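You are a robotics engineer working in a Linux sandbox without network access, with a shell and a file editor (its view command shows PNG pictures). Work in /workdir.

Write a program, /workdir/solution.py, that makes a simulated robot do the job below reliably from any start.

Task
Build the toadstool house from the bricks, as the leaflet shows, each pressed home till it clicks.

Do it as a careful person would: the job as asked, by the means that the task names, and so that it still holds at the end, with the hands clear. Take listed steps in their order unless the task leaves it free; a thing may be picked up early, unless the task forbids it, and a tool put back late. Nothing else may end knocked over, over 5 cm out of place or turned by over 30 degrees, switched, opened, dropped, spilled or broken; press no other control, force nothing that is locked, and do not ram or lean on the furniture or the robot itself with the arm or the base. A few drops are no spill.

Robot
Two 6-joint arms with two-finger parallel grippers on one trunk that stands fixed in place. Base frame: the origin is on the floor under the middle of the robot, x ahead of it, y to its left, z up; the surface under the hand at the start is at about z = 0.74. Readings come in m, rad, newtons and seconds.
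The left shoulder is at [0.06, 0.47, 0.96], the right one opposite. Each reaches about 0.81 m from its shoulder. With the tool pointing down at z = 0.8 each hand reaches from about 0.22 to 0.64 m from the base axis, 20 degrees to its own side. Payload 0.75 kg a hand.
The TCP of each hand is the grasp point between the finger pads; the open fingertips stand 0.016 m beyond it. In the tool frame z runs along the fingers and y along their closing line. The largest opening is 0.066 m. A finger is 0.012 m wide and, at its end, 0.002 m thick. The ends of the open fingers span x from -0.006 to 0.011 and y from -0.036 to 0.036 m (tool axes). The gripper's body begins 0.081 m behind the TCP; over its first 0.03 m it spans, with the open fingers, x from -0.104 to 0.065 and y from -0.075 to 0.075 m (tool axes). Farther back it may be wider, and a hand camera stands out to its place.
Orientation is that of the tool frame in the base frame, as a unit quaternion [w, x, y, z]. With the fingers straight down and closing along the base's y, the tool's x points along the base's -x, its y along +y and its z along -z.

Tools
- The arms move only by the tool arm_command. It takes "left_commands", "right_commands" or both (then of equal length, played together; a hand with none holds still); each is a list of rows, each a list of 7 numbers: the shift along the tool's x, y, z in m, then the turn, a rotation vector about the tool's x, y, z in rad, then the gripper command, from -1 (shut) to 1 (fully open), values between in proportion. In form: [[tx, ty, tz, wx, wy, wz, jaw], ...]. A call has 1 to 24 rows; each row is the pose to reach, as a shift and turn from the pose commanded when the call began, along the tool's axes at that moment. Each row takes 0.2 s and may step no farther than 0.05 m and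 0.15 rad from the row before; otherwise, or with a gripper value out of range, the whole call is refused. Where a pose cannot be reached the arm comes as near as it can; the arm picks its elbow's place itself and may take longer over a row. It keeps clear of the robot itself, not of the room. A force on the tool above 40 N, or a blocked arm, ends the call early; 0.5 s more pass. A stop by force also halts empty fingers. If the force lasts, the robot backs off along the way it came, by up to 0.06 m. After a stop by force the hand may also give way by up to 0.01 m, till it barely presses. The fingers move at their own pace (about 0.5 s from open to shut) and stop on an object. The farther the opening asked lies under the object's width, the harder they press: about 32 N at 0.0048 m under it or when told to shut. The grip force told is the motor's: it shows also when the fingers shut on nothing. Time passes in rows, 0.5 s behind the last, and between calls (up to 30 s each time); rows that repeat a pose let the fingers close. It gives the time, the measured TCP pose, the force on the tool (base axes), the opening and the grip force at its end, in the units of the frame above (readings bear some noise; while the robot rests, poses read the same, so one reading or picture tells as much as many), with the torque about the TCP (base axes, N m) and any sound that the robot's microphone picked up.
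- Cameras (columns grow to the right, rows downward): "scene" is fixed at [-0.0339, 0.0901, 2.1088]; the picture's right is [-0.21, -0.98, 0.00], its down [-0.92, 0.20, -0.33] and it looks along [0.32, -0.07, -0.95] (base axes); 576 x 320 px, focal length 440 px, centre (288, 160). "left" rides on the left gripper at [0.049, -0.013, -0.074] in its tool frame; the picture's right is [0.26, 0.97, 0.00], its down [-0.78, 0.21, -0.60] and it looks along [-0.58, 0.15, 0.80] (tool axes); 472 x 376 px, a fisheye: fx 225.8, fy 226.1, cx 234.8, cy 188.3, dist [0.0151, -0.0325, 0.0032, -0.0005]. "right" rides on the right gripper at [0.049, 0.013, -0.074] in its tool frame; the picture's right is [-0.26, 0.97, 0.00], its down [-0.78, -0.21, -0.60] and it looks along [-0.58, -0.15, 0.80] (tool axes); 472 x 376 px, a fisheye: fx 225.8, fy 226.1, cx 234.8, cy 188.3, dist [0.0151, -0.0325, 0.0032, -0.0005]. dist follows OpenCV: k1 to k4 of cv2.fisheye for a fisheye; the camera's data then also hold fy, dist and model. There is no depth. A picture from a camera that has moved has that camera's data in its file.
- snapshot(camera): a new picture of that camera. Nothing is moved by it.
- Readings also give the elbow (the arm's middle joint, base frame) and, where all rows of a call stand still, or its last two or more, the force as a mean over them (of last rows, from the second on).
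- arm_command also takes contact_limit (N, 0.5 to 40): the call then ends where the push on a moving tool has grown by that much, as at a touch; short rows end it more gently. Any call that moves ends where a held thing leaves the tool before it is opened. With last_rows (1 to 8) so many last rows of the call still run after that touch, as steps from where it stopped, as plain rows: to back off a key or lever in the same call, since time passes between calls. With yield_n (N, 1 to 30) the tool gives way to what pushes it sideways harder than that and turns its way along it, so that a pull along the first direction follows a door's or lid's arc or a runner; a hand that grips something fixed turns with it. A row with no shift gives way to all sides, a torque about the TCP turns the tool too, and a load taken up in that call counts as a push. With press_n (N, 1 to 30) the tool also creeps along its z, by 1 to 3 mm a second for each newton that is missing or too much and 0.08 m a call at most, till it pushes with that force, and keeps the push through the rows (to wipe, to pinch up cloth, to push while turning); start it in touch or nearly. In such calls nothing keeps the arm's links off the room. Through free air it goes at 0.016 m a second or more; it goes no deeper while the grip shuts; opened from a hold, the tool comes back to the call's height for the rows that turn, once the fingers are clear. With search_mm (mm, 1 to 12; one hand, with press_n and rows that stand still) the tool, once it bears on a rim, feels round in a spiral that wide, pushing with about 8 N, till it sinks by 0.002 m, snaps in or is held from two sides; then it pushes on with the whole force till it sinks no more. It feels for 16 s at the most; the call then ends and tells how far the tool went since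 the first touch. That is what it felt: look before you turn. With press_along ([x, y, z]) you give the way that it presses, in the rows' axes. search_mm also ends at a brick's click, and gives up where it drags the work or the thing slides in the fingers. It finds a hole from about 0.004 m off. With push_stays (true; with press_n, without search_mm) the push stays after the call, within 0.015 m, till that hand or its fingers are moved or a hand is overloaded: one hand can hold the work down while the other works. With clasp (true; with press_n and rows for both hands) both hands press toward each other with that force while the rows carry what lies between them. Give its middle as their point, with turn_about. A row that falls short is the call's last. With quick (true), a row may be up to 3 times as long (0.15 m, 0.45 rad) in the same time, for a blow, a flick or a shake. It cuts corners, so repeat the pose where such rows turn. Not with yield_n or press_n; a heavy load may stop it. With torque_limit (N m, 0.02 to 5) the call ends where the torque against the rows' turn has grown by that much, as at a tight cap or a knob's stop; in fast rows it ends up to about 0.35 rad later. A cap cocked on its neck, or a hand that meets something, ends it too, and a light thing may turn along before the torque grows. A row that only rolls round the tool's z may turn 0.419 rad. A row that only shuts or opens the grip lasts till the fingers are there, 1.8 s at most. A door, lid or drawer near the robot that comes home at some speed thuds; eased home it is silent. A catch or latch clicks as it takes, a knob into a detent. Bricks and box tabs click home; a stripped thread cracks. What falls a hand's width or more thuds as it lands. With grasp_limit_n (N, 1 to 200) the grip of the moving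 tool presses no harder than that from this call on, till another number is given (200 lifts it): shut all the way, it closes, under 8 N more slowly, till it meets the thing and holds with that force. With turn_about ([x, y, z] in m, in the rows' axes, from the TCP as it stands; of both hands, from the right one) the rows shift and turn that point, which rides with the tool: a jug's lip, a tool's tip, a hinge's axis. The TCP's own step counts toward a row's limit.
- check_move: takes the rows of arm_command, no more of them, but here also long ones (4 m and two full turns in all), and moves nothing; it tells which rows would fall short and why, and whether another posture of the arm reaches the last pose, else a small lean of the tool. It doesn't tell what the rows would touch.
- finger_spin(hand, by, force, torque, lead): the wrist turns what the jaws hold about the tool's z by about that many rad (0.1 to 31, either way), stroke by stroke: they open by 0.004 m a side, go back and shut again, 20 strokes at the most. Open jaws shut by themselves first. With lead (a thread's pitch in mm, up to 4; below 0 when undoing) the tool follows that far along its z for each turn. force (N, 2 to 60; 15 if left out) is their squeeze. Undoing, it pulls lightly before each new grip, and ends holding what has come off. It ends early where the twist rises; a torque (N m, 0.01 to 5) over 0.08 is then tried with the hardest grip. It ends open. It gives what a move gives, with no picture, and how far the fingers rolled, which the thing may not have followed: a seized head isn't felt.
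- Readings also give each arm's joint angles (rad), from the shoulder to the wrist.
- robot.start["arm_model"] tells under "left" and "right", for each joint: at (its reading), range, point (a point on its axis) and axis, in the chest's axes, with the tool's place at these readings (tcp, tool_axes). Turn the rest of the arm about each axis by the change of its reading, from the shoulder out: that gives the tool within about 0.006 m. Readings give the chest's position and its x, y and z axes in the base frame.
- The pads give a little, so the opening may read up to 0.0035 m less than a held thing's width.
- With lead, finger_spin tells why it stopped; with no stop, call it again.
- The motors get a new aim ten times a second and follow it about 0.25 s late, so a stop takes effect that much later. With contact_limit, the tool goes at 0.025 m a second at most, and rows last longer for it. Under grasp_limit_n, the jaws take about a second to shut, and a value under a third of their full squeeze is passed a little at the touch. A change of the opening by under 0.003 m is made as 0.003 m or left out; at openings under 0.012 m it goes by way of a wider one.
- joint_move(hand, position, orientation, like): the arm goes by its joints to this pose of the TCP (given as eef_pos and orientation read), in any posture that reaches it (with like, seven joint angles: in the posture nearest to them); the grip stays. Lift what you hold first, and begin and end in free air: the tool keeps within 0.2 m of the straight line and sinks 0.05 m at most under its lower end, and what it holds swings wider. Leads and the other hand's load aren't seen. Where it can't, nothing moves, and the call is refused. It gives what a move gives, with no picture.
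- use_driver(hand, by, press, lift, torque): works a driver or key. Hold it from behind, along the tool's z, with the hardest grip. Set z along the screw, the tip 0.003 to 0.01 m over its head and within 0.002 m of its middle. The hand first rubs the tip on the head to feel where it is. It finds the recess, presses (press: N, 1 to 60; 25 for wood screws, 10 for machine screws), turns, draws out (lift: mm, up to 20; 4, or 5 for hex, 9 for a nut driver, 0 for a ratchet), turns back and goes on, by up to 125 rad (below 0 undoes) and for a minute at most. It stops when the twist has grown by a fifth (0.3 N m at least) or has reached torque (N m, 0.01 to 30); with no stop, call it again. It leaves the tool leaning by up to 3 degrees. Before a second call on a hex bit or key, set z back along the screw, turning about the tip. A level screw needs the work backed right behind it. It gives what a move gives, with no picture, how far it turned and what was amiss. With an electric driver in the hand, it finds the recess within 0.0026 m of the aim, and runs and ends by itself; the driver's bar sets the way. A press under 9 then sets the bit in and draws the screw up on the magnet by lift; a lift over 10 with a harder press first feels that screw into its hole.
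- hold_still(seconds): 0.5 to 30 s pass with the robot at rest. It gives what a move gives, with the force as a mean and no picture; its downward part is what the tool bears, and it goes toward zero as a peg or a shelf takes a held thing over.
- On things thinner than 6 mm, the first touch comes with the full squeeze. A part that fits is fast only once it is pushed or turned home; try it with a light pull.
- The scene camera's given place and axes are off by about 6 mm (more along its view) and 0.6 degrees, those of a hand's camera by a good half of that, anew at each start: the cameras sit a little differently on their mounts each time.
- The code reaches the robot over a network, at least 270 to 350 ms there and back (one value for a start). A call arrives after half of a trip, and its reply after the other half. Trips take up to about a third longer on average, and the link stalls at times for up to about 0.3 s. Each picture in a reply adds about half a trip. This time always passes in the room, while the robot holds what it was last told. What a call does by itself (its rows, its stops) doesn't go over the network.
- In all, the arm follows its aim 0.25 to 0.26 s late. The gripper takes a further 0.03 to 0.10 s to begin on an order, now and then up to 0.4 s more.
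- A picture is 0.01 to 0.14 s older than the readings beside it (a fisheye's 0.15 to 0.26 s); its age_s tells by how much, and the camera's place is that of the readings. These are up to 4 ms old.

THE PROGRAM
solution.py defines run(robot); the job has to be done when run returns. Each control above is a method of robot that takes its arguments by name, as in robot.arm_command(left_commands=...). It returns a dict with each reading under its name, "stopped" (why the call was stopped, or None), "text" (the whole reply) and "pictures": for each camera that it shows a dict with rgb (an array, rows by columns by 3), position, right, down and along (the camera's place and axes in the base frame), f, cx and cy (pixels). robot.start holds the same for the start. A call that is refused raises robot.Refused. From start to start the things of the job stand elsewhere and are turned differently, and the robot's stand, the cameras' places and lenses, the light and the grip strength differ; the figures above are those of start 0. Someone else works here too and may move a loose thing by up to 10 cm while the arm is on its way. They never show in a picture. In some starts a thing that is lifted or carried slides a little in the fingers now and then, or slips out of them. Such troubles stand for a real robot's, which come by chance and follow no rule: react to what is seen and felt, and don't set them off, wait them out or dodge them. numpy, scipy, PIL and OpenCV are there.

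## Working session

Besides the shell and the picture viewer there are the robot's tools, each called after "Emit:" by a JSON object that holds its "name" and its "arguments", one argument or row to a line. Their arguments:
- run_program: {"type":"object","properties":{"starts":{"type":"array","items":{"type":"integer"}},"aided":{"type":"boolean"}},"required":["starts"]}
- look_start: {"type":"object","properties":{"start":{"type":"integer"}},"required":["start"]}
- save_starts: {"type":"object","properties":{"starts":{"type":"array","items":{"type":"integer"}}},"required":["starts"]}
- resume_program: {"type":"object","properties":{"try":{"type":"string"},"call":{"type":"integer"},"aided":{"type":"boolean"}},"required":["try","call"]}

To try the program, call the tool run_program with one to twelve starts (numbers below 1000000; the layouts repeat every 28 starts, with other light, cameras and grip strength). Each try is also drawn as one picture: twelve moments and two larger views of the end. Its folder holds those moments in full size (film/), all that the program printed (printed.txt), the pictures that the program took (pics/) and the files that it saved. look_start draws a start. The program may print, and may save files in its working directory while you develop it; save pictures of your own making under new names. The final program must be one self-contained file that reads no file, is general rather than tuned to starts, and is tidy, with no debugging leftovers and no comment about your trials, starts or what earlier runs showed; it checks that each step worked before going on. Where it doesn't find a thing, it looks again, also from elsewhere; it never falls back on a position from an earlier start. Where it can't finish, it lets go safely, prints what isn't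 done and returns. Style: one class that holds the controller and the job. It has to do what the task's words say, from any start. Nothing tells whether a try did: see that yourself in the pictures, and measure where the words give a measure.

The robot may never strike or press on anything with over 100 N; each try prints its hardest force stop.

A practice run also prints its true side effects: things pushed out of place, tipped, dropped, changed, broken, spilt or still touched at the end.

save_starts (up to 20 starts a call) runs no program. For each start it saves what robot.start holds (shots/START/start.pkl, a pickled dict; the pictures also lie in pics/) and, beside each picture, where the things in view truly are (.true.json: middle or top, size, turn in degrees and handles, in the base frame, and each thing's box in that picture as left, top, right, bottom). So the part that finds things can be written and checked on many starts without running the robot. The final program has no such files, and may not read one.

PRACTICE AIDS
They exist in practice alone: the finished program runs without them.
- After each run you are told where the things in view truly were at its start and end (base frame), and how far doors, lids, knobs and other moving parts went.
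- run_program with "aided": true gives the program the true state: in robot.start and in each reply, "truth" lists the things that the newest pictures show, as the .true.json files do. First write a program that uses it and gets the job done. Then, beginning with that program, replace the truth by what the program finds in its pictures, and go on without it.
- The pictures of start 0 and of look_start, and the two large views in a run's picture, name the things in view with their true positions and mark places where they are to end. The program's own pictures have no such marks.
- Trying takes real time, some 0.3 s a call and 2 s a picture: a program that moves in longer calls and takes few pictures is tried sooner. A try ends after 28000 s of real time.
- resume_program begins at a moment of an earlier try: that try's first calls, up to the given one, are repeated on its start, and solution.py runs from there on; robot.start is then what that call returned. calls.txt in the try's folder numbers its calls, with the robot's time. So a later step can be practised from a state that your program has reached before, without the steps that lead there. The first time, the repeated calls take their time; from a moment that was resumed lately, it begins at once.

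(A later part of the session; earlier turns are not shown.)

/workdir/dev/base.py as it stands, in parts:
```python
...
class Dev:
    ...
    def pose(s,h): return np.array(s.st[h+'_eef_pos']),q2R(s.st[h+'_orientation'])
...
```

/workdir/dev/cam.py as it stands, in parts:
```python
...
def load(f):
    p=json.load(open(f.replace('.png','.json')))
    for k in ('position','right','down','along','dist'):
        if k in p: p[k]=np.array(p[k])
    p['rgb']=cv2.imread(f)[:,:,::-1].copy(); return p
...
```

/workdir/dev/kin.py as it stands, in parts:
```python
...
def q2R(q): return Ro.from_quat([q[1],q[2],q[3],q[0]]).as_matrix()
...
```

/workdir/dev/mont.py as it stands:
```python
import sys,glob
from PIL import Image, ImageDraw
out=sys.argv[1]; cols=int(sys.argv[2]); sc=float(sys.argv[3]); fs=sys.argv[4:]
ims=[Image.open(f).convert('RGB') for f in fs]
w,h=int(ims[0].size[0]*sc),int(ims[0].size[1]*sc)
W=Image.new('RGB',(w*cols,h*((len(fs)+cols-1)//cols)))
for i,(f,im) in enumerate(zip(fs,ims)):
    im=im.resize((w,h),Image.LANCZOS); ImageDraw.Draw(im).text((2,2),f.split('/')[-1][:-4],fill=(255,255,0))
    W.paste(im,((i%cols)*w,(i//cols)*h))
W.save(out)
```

View /tmp/a.png

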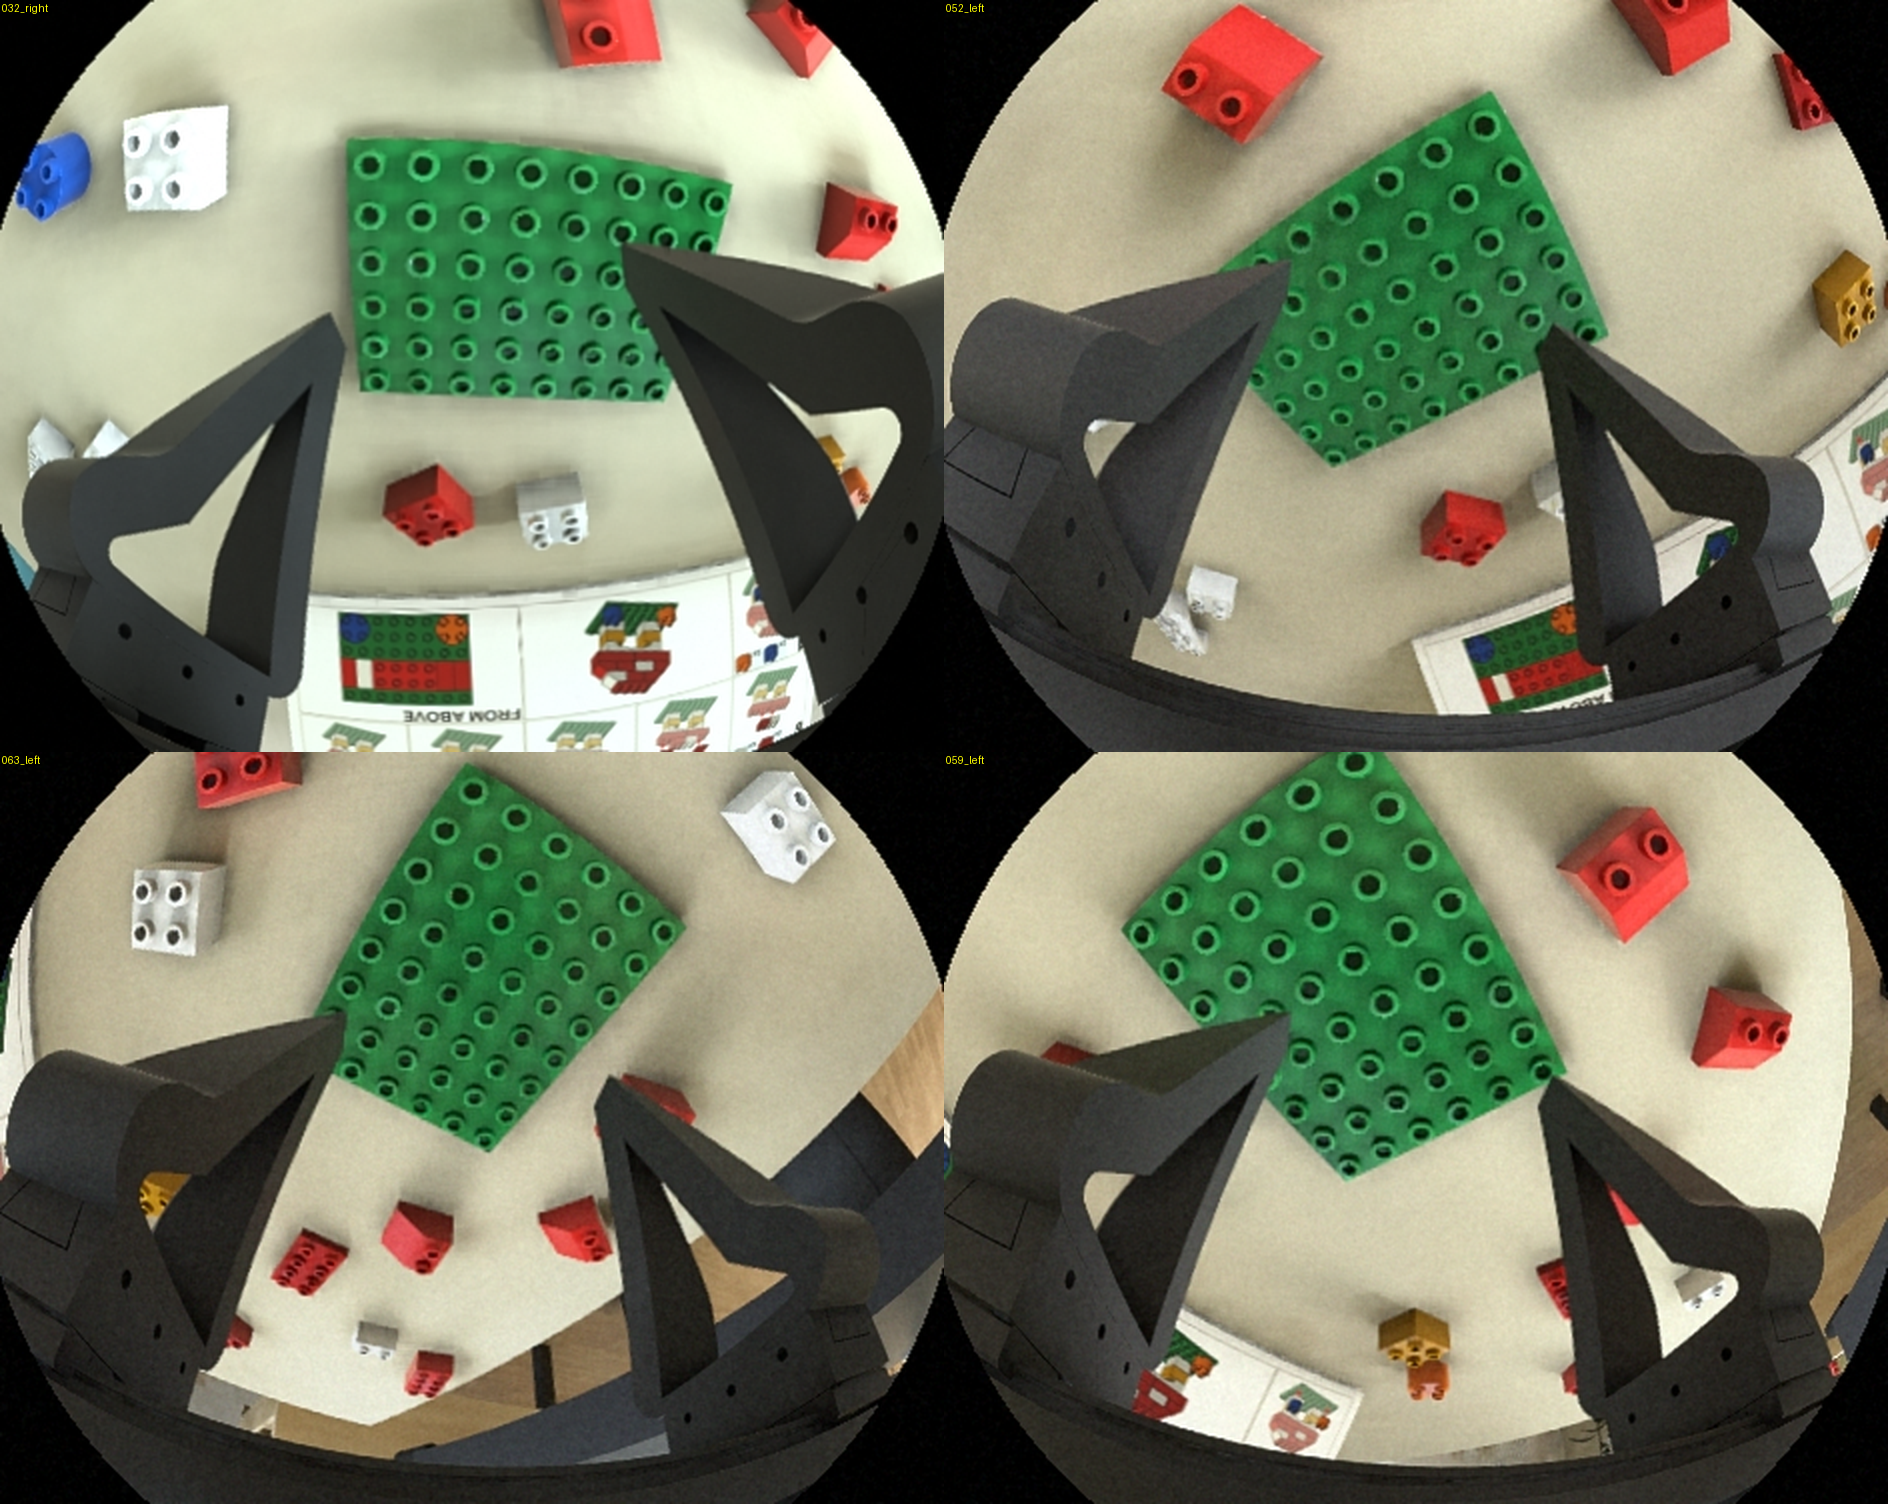

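```bash
cd /workdir; python3 dev/mont.py /tmp/a.png 4 1 $(for s in 1 2 3 4 5 6 7 8 9 10 11 12 13 15 16 17; do echo shots/$s/pics/000_right.png; done);  python3 dev/mont.py /tmp/b.png 4 1 $(for s in 7 11 12 17 18 19 20 21 22 23 24 25; do echo shots/$s/pics/000_left.png; done)
```

```text
(no output)
```

View /tmp/a.png

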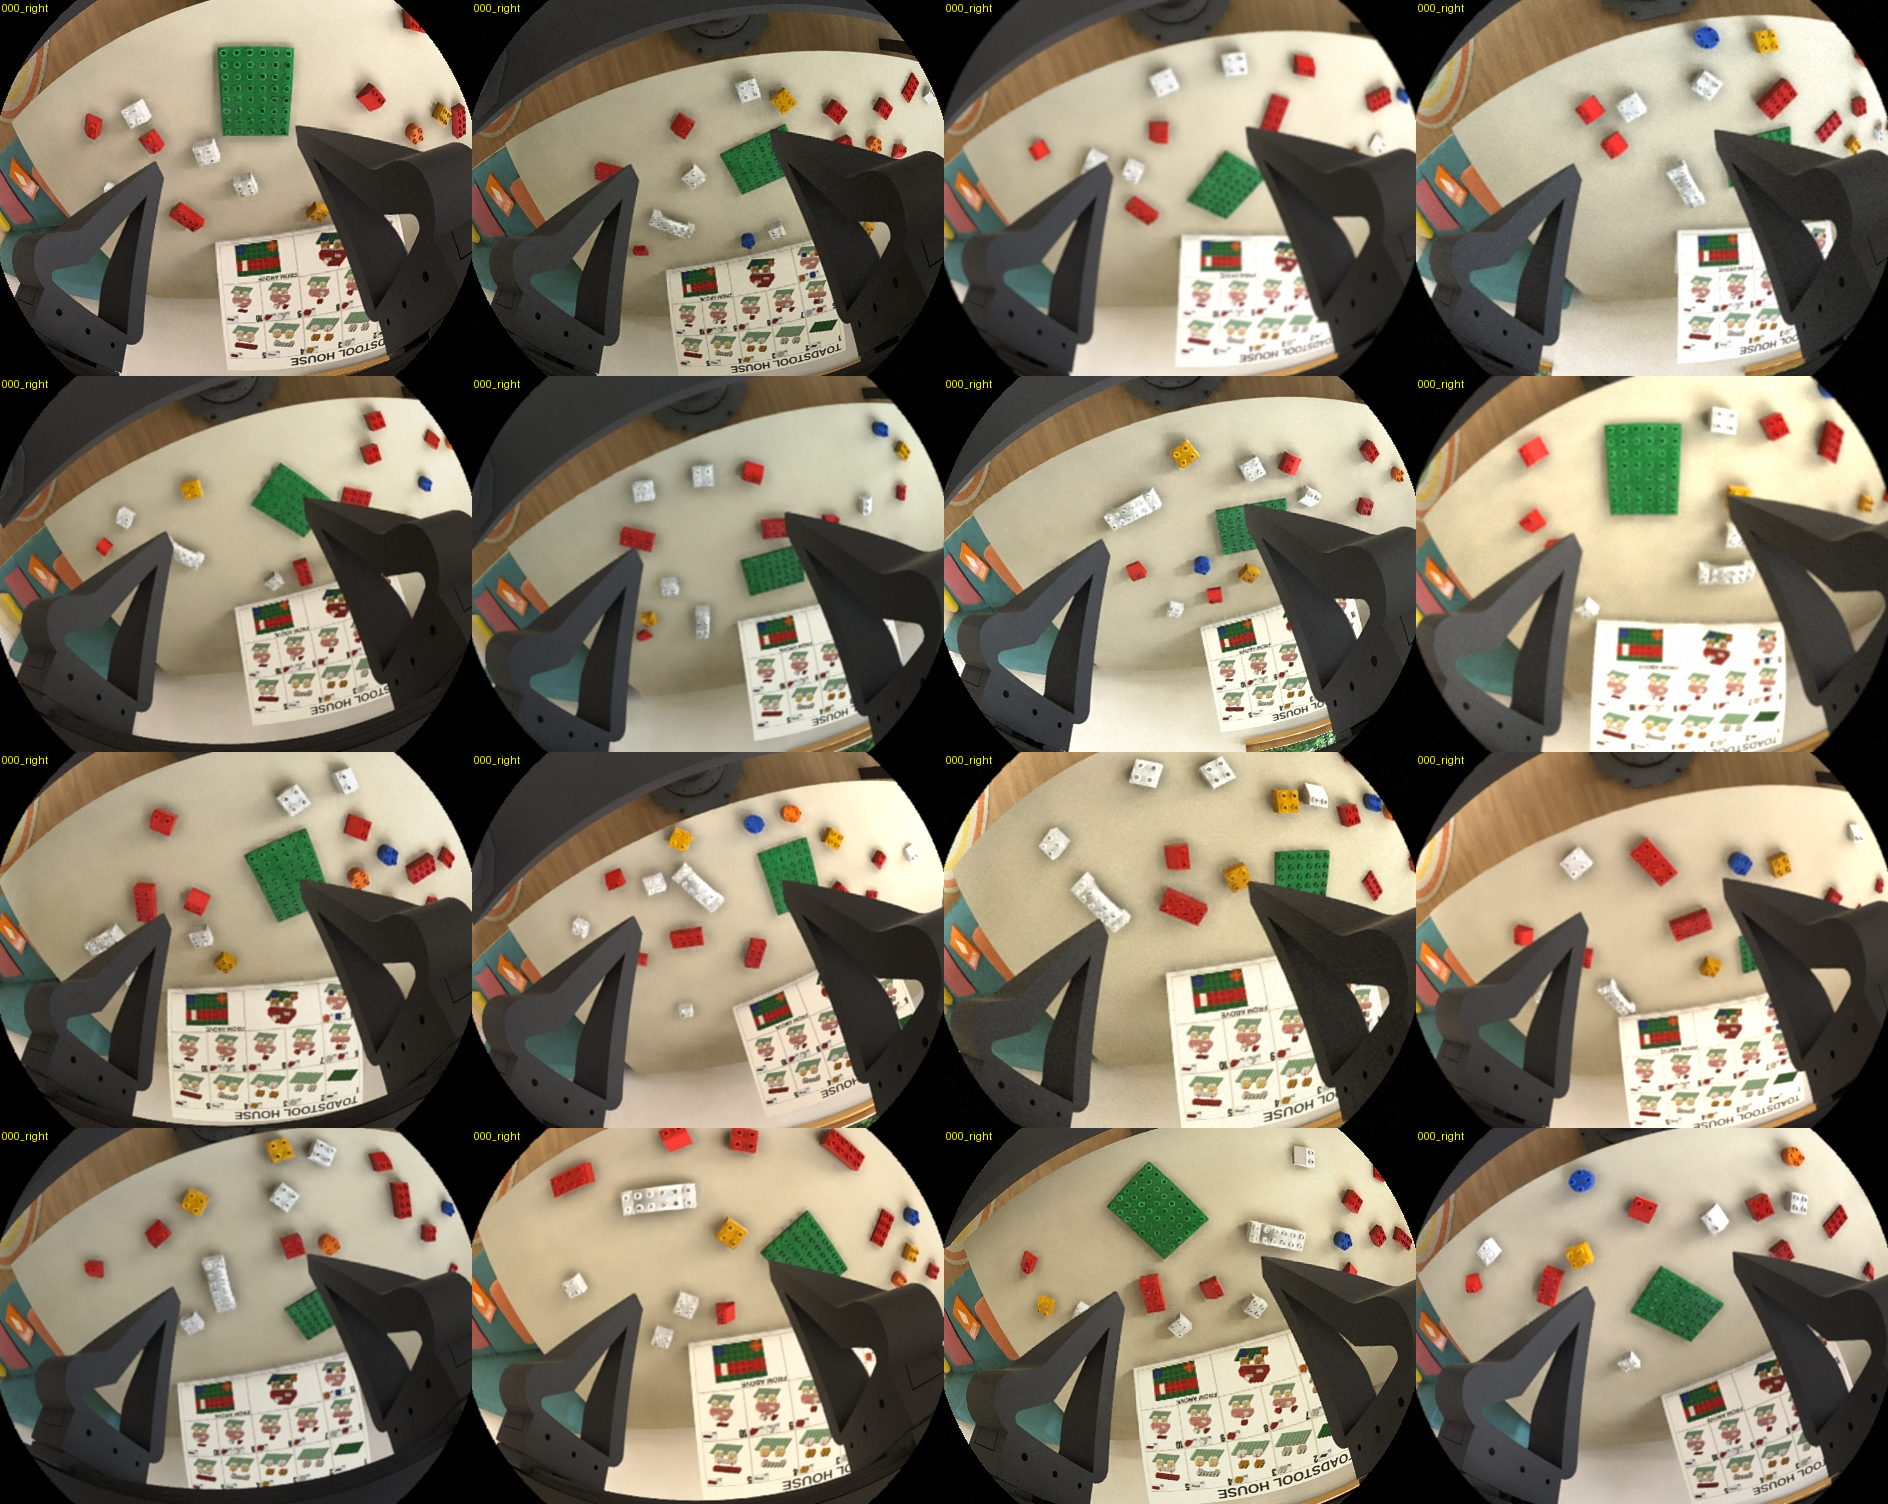

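View /tmp/b.png

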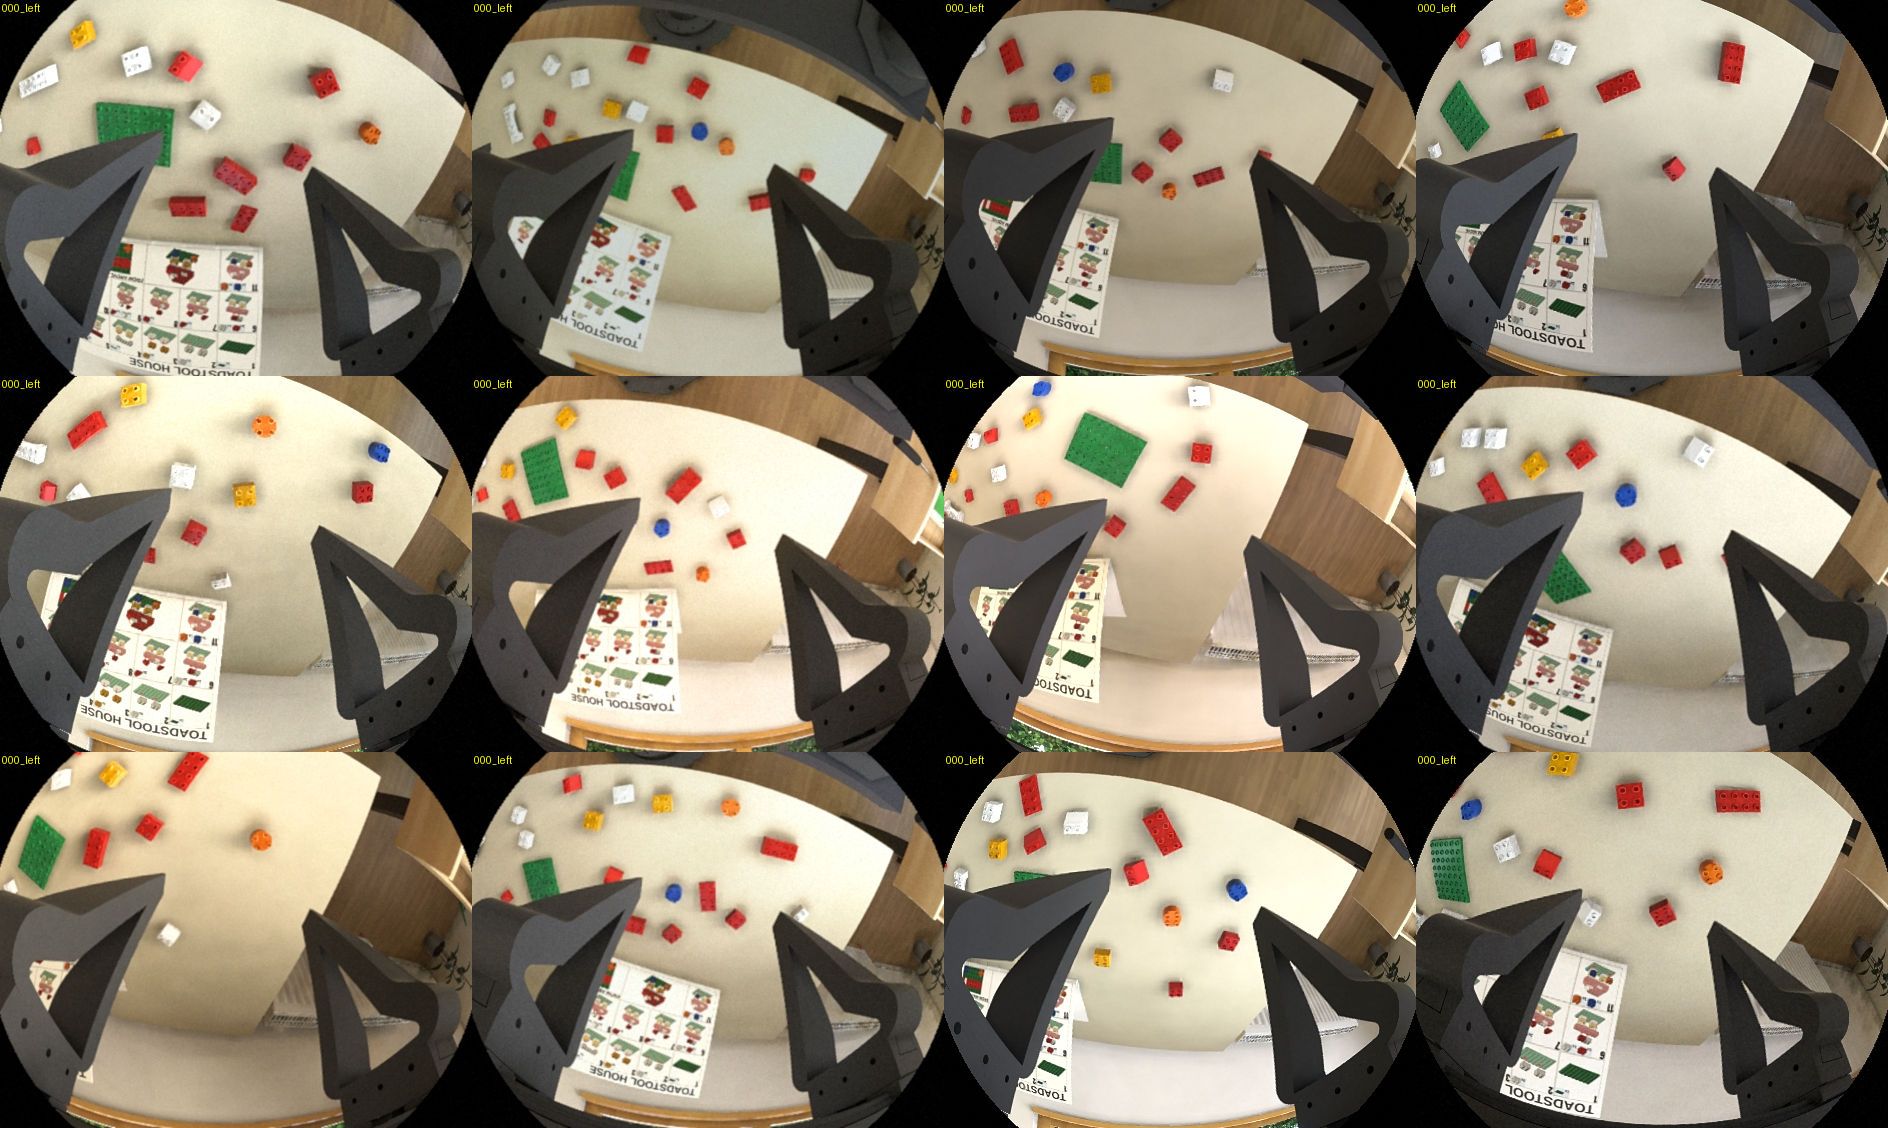

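```bash
cd /workdir; cat > dev/vis.py <<'E'
import numpy as np, cv2
from scipy.spatial.transform import Rotation as Ro
PITCH,BH,PH,STUD_H,STUD_R,HOLE_R,GAP=0.016,0.0192,0.0064,0.0042,0.0047,0.0032,0.0001
def T(R=np.eye(3),p=(0,0,0)):
    M=np.eye(4); M[:3,:3]=R; M[:3,3]=p; return M
def inv(M): return T(M[:3,:3].T,-M[:3,:3].T@M[:3,3])
def app(M,X): return X@M[:3,:3].T+M[:3,3]
def Rz(a): c,s=np.cos(a),np.sin(a); return np.array([[c,-s,0],[s,c,0],[0,0,1.]])
class Shape:
    def __init__(s,nx,ny,h,kind='box'):
        a,b=nx*PITCH/2-GAP,ny*PITCH/2-GAP
        s.half=np.array([a,b]); s.h=h; s.kind=kind
        s.studs=np.array([[(i-(nx-1)/2)*PITCH,(j-(ny-1)/2)*PITCH,h] for i in range(nx) for j in range(ny) if kind!='slope' or i==0])
        prof=[(-a,0),(a,0),(a,h),(-a,h)]
        if kind=='slope': prof=[(-a,0),(a,0),(a,0.0034),(0,h),(-a,h)]
        parts=[prof]
        if kind=='arch':
            c=a-PITCH
            parts=[[(-a,0),(-c,0),(-c,h),(-a,h)],[(c,0),(a,0),(a,h),(c,h)],[(-c,0.0128),(c,0.0128),(c,h),(-c,h)]]
        P,D,K=[],[],[]
        def line(p,q,k=0):
            p,q=np.array(p),np.array(q); L=np.linalg.norm(q-p); n=max(1,int(L/0.0025))
            for i in range(n): P.append(p+(q-p)*(i+.5)/n); D.append((q-p)/L); K.append(k)
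        def circle(c,r,n,k):
            for t in (np.arange(n)+.5)*2*np.pi/n:
                P.append(c+r*np.array([np.cos(t),np.sin(t),0])); D.append([-np.sin(t),np.cos(t),0]); K.append(k)
        s.solids=[]
        if kind=='round':
            for z in (0,h): circle(np.array([0,0,z]),a,40,0)
            t=np.arange(16)*np.pi/8
            s.solids.append(np.r_[np.c_[np.cos(t),np.sin(t),0*t,-a*.985+0*t],[[0,0,-1,0],[0,0,1,-h]]])
        else:
            if kind=='arch': segs=[((-a,0),(-c,0)),((c,0),(a,0)),((a,0),(a,h)),((a,h),(-a,h)),((-a,h),(-a,0))]
            else: segs=list(zip(prof,prof[1:]+prof[:1]))
            for (x0,z0),(x1,z1) in segs:
                for y in (-b,b): line((x0,y,z0),(x1,y,z1))
            for x,z in prof: line((x,-b,z),(x,b,z))
            for pr in parts:
                pl=[[0,1,0,-b],[0,-1,0,-b]]
                for (x0,z0),(x1,z1) in zip(pr,pr[1:]+pr[:1]):
                    n=np.array([z1-z0,x0-x1]); n=n/np.linalg.norm(n); pl.append([n[0],0,n[1],-n@(x0,z0)])
                s.solids.append(np.array(pl))
        for c_ in s.studs:
            circle(c_+[0,0,STUD_H],STUD_R,10,1); circle(c_+[0,0,STUD_H],HOLE_R,10,2)
        s.P,s.D,s.K=np.array(P),np.array(D),np.array(K)
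    def hides(s,X,eye):
        d=eye-X; hid=np.zeros(len(X),bool)
        for pl in s.solids:
            f=X@pl[:,:3].T+pl[:,3]+0.0002; g=d@pl[:,:3].T
            g=np.where(np.abs(g)<1e-12,1e-12,g); t=-f/g
            hid|=np.maximum(np.where(g<0,t,0).max(1),0)<np.where(g>0,t,1).min(1)
        dz=np.where(np.abs(d[:,2])<1e-9,1e-9,d[:,2])
        for z in (0.15,0.55,0.95):
            t=(s.h+STUD_H*z-X[:,2])/dz; Y=X[:,:2]+t[:,None]*d[:,:2]
            m=(t>0)&(t<1)&(np.abs(Y)<s.half+0.001).all(1)
            if m.any(): hid[m]|=(((Y[m,None]-s.studs[:,:2])**2).sum(2)<(STUD_R+0.0004)**2).any(1)
        return hid
SHAPES={'base':Shape(8,6,PH),'brick':Shape(2,2,BH),'long':Shape(4,2,BH),'flat':Shape(4,2,PH),'slope':Shape(2,2,BH,'slope'),'arch':Shape(6,2,BH,'arch'),'round':Shape(2,2,BH,'round')}
class View:
    def __init__(s,p):
        s.p=p; s.pose=T(np.stack([p['right'],p['down'],p['along']],1),p['position'])
        u,_,vt=np.linalg.svd(s.pose[:3,:3]); s.pose[:3,:3]=u@vt
        s.img=p['rgb'].astype(np.float32); s.sm=cv2.GaussianBlur(s.img,(0,0),0.7)
        mx=s.sm.max(2); mn=s.sm.min(2)
        dark=((mx<105)&(mx-mn<14+0.15*mx)).astype(np.uint8)
        dark=cv2.morphologyEx(dark,cv2.MORPH_OPEN,np.ones((3,3),np.uint8))
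        n,lab,st,_=cv2.connectedComponentsWithStats(dark)
        big=(st[:,4]>600); big[0]=False
        s.blocked=cv2.dilate(big[lab].astype(np.uint8),np.ones((7,7),np.uint8))>0
        s.blocked[:3]=s.blocked[-3:]=True; s.blocked[:,:3]=s.blocked[:,-3:]=True
    def pix(s,c):
        p=s.p
        if 'dist' not in p: return c[...,:2]/c[...,2:]*p['f']+[p['cx'],p['cy']]
        r=np.hypot(c[...,0],c[...,1])+1e-12; th=np.arctan2(r,c[...,2]); k=p['dist']; t2=th*th
        d=th*(1+t2*(k[0]+t2*(k[1]+t2*(k[2]+t2*k[3]))))/r
        return c[...,:2]*d[...,None]*[p['f'],p['fy']]+[p['cx']+OFF,p['cy']+OFF]
    def project(s,X): return s.pix(app(inv(s.pose),X))
    def free(s,uv):
        h,w=s.blocked.shape
        return ~s.blocked[np.clip(np.round(uv[...,1]),0,h-1).astype(int),np.clip(np.round(uv[...,0]),0,w-1).astype(int)]
    def sample(s,uv):
        uv=uv.astype(np.float32); return cv2.remap(s.sm,uv[...,0],uv[...,1],cv2.INTER_LINEAR,borderMode=cv2.BORDER_REPLICATE)
OFF=0.0
def outline(v,parts,M,others=()):
    """visible edge samples, in the frame M, of parts [(shape,pose in M)]; others [(shape, world pose)] hide them"""
    P=np.vstack([app(m,s.P) for s,m in parts]); D=np.vstack([s.D@m[:3,:3].T for s,m in parts]); K=np.concatenate([s.K for s,m in parts])
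    X=app(M,P); keep=v.free(v.project(X)); P,D,K,X=P[keep],D[keep],K[keep],X[keep]
    for s,m in [(s,M@m) for s,m in parts]+list(others):
        im=inv(m); keep=~s.hides(app(im,X),app(im,v.pose[:3,3])); P,D,K,X=P[keep],D[keep],K[keep],X[keep]
    return P,D,K
def normals(v,M,P,D):
    X=app(M,P); uv=v.project(X); t=v.project(X+1e-4*D@M[:3,:3].T)-uv; t/=np.linalg.norm(t,axis=1,keepdims=True)+1e-12
    return X,uv,np.c_[-t[:,1],t[:,0]]
def strength(v,uv,n,K,rad):
    s=np.arange(-rad-0.5,rad+0.51,0.5); pr=v.sample(uv[:,None]+s[None,:,None]*n[:,None]); g=pr[:,2:]-pr[:,:-2]
    mag=np.linalg.norm(g,axis=2); sg=g.sum(2)/np.sqrt(3)
    e=np.where(K[:,None]==0,mag,np.where(K[:,None]==1,sg,-sg))
    return s[1:-1],np.maximum(e,0)
def refine(v,parts,M,others=(),prior=(0.02,0.02,0.02,0.2,0.2,0.2),rads=(4,3,2,2,1.5),centre=None,dbg=None):
    M=M.copy(); x=np.zeros(6); W0=np.diag(1/np.array(prior)**2)
    for it,rad in enumerate(rads):
        if it in (0,2): P,D,K=outline(v,parts,M,others)
        if len(P)<10: return M,0,None
        X,uv,n=normals(v,M,P,D); s,e=strength(v,uv,-n,K,rad); n=-n
        pk=(e[:,1:-1]>=e[:,:-2])&(e[:,1:-1]>e[:,2:])
        sc=np.where(pk,np.sqrt(e[:,1:-1])*np.exp(-0.5*(s[1:-1]/rad*1.2)**2),0); i=sc.argmax(1)+1; a=np.arange(len(i))
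        l,c,r=e[a,i-1],e[a,i],e[a,i+1]; off=s[i]+0.25*(l-r)/np.minimum(l-2*c+r,-1e-6)
        w0=(sc.max(1)>0)*c*c/(c*c+8**2)
        c0=M[:3,3] if centre is None else app(M,centre)
        G=np.stack([((v.project(X+1e-5*d)-uv)*n).sum(1)*1e5 for d in np.eye(3)],1); J=np.c_[G,np.cross(X-c0,G)]
        dx=np.zeros(6)
        for k in range(4):
            res=off-J@dx; w=w0/(1+(res/(0.25*rad))**2)**(1 if k<2 else 2)
            H=J.T@(J*w[:,None])+W0; dx=np.linalg.solve(H,J.T@(w*off)-W0@x)
        x+=dx; R=Ro.from_rotvec(dx[3:]).as_matrix(); M=T(R,c0+dx[:3]-R@c0)@M
    res=off-J@dx
    if dbg is not None: dbg.update(uv=uv+n*(J@dx)[:,None],n=n,res=res,w=w,w0=w0,K=K,P=P)
    return M,float((w0*(np.abs(res)<0.8)).mean()),np.linalg.inv(H)
def shift_search(v,parts,M,span=12,yaws=(0,),others=()):
    best=None
    gx=cv2.Sobel(v.sm,cv2.CV_32F,1,0)/8; gy=cv2.Sobel(v.sm,cv2.CV_32F,0,1)/8
    P,D,K=outline(v,parts,M,others)
    sh=np.mgrid[-span:span+1,-span:span+1].reshape(2,-1).T
    h,w=v.blocked.shape
    for y in yaws:
        My=M@T(Rz(y)); X,uv,n=normals(v,My,P,D); n=-n
        q=np.round(uv).astype(int)[:,None]+sh; ix=np.clip(q[...,1],0,h-1)*w+np.clip(q[...,0],0,w-1)
        g=gx.reshape(-1,3)[ix]*n[:,None,0:1]+gy.reshape(-1,3)[ix]*n[:,None,1:2]
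        mag=np.linalg.norm(g,axis=2); sg=g.sum(2)/np.sqrt(3)
        e=np.where(K[:,None]==0,mag,np.where(K[:,None]==1,sg,-sg)); sc=(e/(np.abs(e)+10)*~v.blocked.ravel()[ix]).mean(0)
        i=sc.argmax()
        if best is None or sc[i]>best[0]: best=(sc[i],My,sh[i])
    sc,My,d=best; c=My[:3,3]; uv=v.project(c)
    J=np.stack([(v.project(c+1e-4*e)-uv)*1e4 for e in np.eye(3)[:2]],1)
    My=My.copy(); My[:2,3]+=np.linalg.solve(J,d); return My,sc
def draw(v,dbgs,f,z=3,box=None):
    im=cv2.resize(v.p['rgb'][:,:,::-1],None,fx=z,fy=z,interpolation=cv2.INTER_CUBIC).copy()
    for d in dbgs:
        if 'uv' not in d: continue
        for uv,r,w in zip(d['uv'],d['res'],d['w0']):
            q=((uv+0.5)*z-0.5).round().astype(int); cv2.circle(im,tuple(q),1,(255,255,0) if abs(r)<0.8 and w>0.3 else (255,0,255),-1)
    if box: im=im[box[1]*z:box[3]*z,box[0]*z:box[2]*z]
    if f: cv2.imwrite(f,im)
    return im
E
cat > /tmp/a.py <<'E'
import sys; sys.path.insert(0,'dev')
from vis import *
from kin import q2R
import pickle,time
np.set_printoptions(precision=2,suppress=True,linewidth=200)
L=[l for l in pickle.load(open('runs/006_start14/log.pkl','rb')) if l[0]=='pic']
M0=T(Rz(np.radians(-90)),[0.446,0.036,0.74]); parts=[(SHAPES['base'],np.eye(4))]
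ims=[]
for _,tag,h,p,st,tr in L:
    v=View(p); t=time.time()
    M,sc=shift_search(v,parts,M0,span=24,yaws=np.radians([-6,-3,0,3,6]))
    d={}; M,q,C=refine(v,parts,M,rads=(6,4,4,3,2,2,1.5),dbg=d);M,q,C=refine(v,parts,M,dbg=d)
    E=M0@inv(M) # nominal->true
    tcp=np.array(st[h+'_eef_pos']); Rt=q2R(st[h+'_orientation'])
    rv=np.degrees(Ro.from_matrix(E[:3,:3]).as_rotvec())
    print(h,'%.2f %.2f'%(sc,q),'rot',rv,'tool',Rt.T@rv,'tcp',(app(E,tcp)-tcp)*1000,'cam',(app(E,v.pose[:3,3])-v.pose[:3,3])*1000,np.array(st[h+'_joint angles']),[round(np.median(d['res'][(d['K']==k)&(d['w0']>.5)]),2) for k in (1,2)],'%.1f'%(time.time()-t))
    ims.append(draw(v,[d],None,2))
cv2.imwrite('/tmp/a.png',np.vstack([np.hstack([ims[0],ims[7]]),np.hstack([ims[9],ims[11]])]))
E
python3 /tmp/a.py
```

```text
right 0.32 0.51 rot [ 0.56  1.3  -1.04] tool [-1.27  0.63  1.04] tcp [ 1.51 -3.94 -1.39] cam [ 2.8  -3.85 -0.59] [0.93 1.02 0.   0.24 0.   1.88 0.23] [np.float64(-0.16), np.float64(0.73)] 1.4
right 0.37 0.64 rot [ 0.4   1.12 -1.18] tool [-1.1   0.46  1.18] tcp [ 1.23 -2.75 -1.4 ] cam [ 2.1  -2.41 -0.78] [0.92 1.09 0.   0.29 0.   1.76 0.09] [np.float64(-0.18), np.float64(0.71)] 1.2
right 0.35 0.71 rot [ 0.32  1.03 -1.33] tool [-0.98  0.4   1.34] tcp [ 2.18 -1.47 -1.74] cam [ 2.78 -0.93 -1.17] [0.92 1.21 0.   0.23 0.   1.69 0.03] [np.float64(-0.05), np.float64(0.67)] 1.1
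right 0.33 0.72 rot [ 0.14  1.24 -1.33] tool [-1.19  0.38  1.33] tcp [ 2.39 -0.72 -1.25] cam [ 3.08 -0.18 -0.67] [ 0.92  1.25  0.    0.23  0.    1.67 -0.23] [np.float64(-0.02), np.float64(0.64)] 1.1
right 0.30 0.59 rot [-0.03  0.97 -1.5 ] tool [-0.96 -0.18  1.5 ] tcp [-15.45   0.66  -1.08] cam [-15.5    0.75  -1.02] [ 0.92  1.25  0.    0.32  0.    1.58 -0.86] [np.float64(0.02), np.float64(0.66)] 0.8
right 0.32 0.75 rot [ 0.09  0.9  -1.43] tool [-0.75 -0.51  1.43] tcp [-0.07  1.14 -1.5 ] cam [-0.13  0.73 -1.76] [ 0.92  1.25  0.    0.31 -0.    1.58 -1.15] [np.float64(0.04), np.float64(0.68)] 0.8
right 0.34 0.70 rot [ 0.    1.27 -1.47] tool [-1.19  0.45  1.47] tcp [ 2.05 -1.03 -1.46] cam [ 2.65 -0.28 -0.8 ] [ 0.92  1.25  0.    0.32 -0.    1.57 -0.29] [np.float64(0.03), np.float64(0.7)] 1.2
right 0.34 0.71 rot [ 0.31  1.56 -1.36] tool [-0.79  1.34  1.4 ] tcp [ 1.87 -3.58 -2.28] cam [ 3.77 -2.79 -0.95] [ 0.92  1.25  0.    0.28 -0.    1.59  0.57] [np.float64(0.0), np.float64(0.68)] 1.1
right 0.38 0.70 rot [ 0.2   1.38 -1.43] tool [-0.92  1.    1.47] tcp [ 2.25 -2.59 -1.43] cam [ 3.53 -1.66 -0.35] [0.92 1.25 0.   0.28 0.   1.58 0.3 ] [np.float64(-0.01), np.float64(0.69)] 1.0
left 0.26 0.41 rot [0.95 2.01 1.74] tool [ 0.88  2.05 -1.72] tcp [  0.29 -26.75  15.03] cam [  2.   -29.1   16.82] [ 0.85  0.72  0.    0.85 -0.01  1.58 -0.  ] [np.float64(-0.29), np.float64(0.74)] 1.3
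left 0.25 0.47 rot [ 1.94 -0.08  1.81] tool [-1.33  1.39 -1.83] tcp [ 9.36  2.67 12.15] cam [ 8.48 -1.01 12.92] [ 0.84  0.8   0.    0.97  0.    1.38 -0.  ] [np.float64(-0.14), np.float64(0.74)] 1.1
left 0.21 0.57 rot [1.61 0.24 1.81] tool [-0.89  1.36 -1.81] tcp [ 9.98  3.78 11.64] cam [ 9.48  0.55 12.52] [ 0.84  0.93  0.    0.95  0.    1.26 -0.  ] [np.float64(-0.01), np.float64(0.64)] 0.9
left 0.20 0.19 rot [-1.72 -5.57  2.07] tool [ 1.53 -5.6  -2.12] tcp [8.69 0.22 2.03] cam [ 2.41  0.48 -2.48] [ 0.84  0.93  0.    0.97 -0.    1.25  0.81] [np.float64(0.02), np.float64(0.26)] 0.8
left 0.22 0.26 rot [ 2.46 -3.68  1.94] tool [ 0.63 -4.36 -1.97] tcp [-3.7  11.28  3.66] cam [-6.7   7.42  0.13] [0.84 0.93 0.   0.95 0.   1.26 1.57] [np.float64(0.01), np.float64(0.37)] 0.9
left 0.22 0.69 rot [1.24 0.96 1.77] tool [-0.56 -1.48 -1.76] tcp [ 5.85 12.03 11.29] cam [ 8.24 11.37  9.97] [ 0.84  1.    0.    0.74 -0.    1.4   2.71] [np.float64(0.03), np.float64(0.6)] 1.1
left 0.15 0.60 rot [1.55 1.01 1.68] tool [ 0.11 -1.84 -1.69] tcp [-8.27 -2.48 10.69] cam [-6.18 -3.19  9.2 ] [0.84 1.01 0.   0.77 0.   1.37 3.06] [np.float64(0.09), np.float64(0.62)] 0.9
left 0.17 0.64 rot [1.42 1.   1.68] tool [ 0.05 -1.72 -1.7 ] tcp [-8.56 -2.21 10.49] cam [-6.5  -2.75  9.07] [0.84 1.01 0.   0.77 0.01 1.37 3.06] [np.float64(0.07), np.float64(0.62)] 1.0
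left 0.24 0.53 rot [1.59 0.42 1.74] tool [-0.71  1.47 -1.75] tcp [10.28  3.85 11.37] cam [10.01  0.66 12.39] [ 0.85  0.92  0.    0.98  0.    1.24 -0.01] [np.float64(0.01), np.float64(0.66)] 0.8
```

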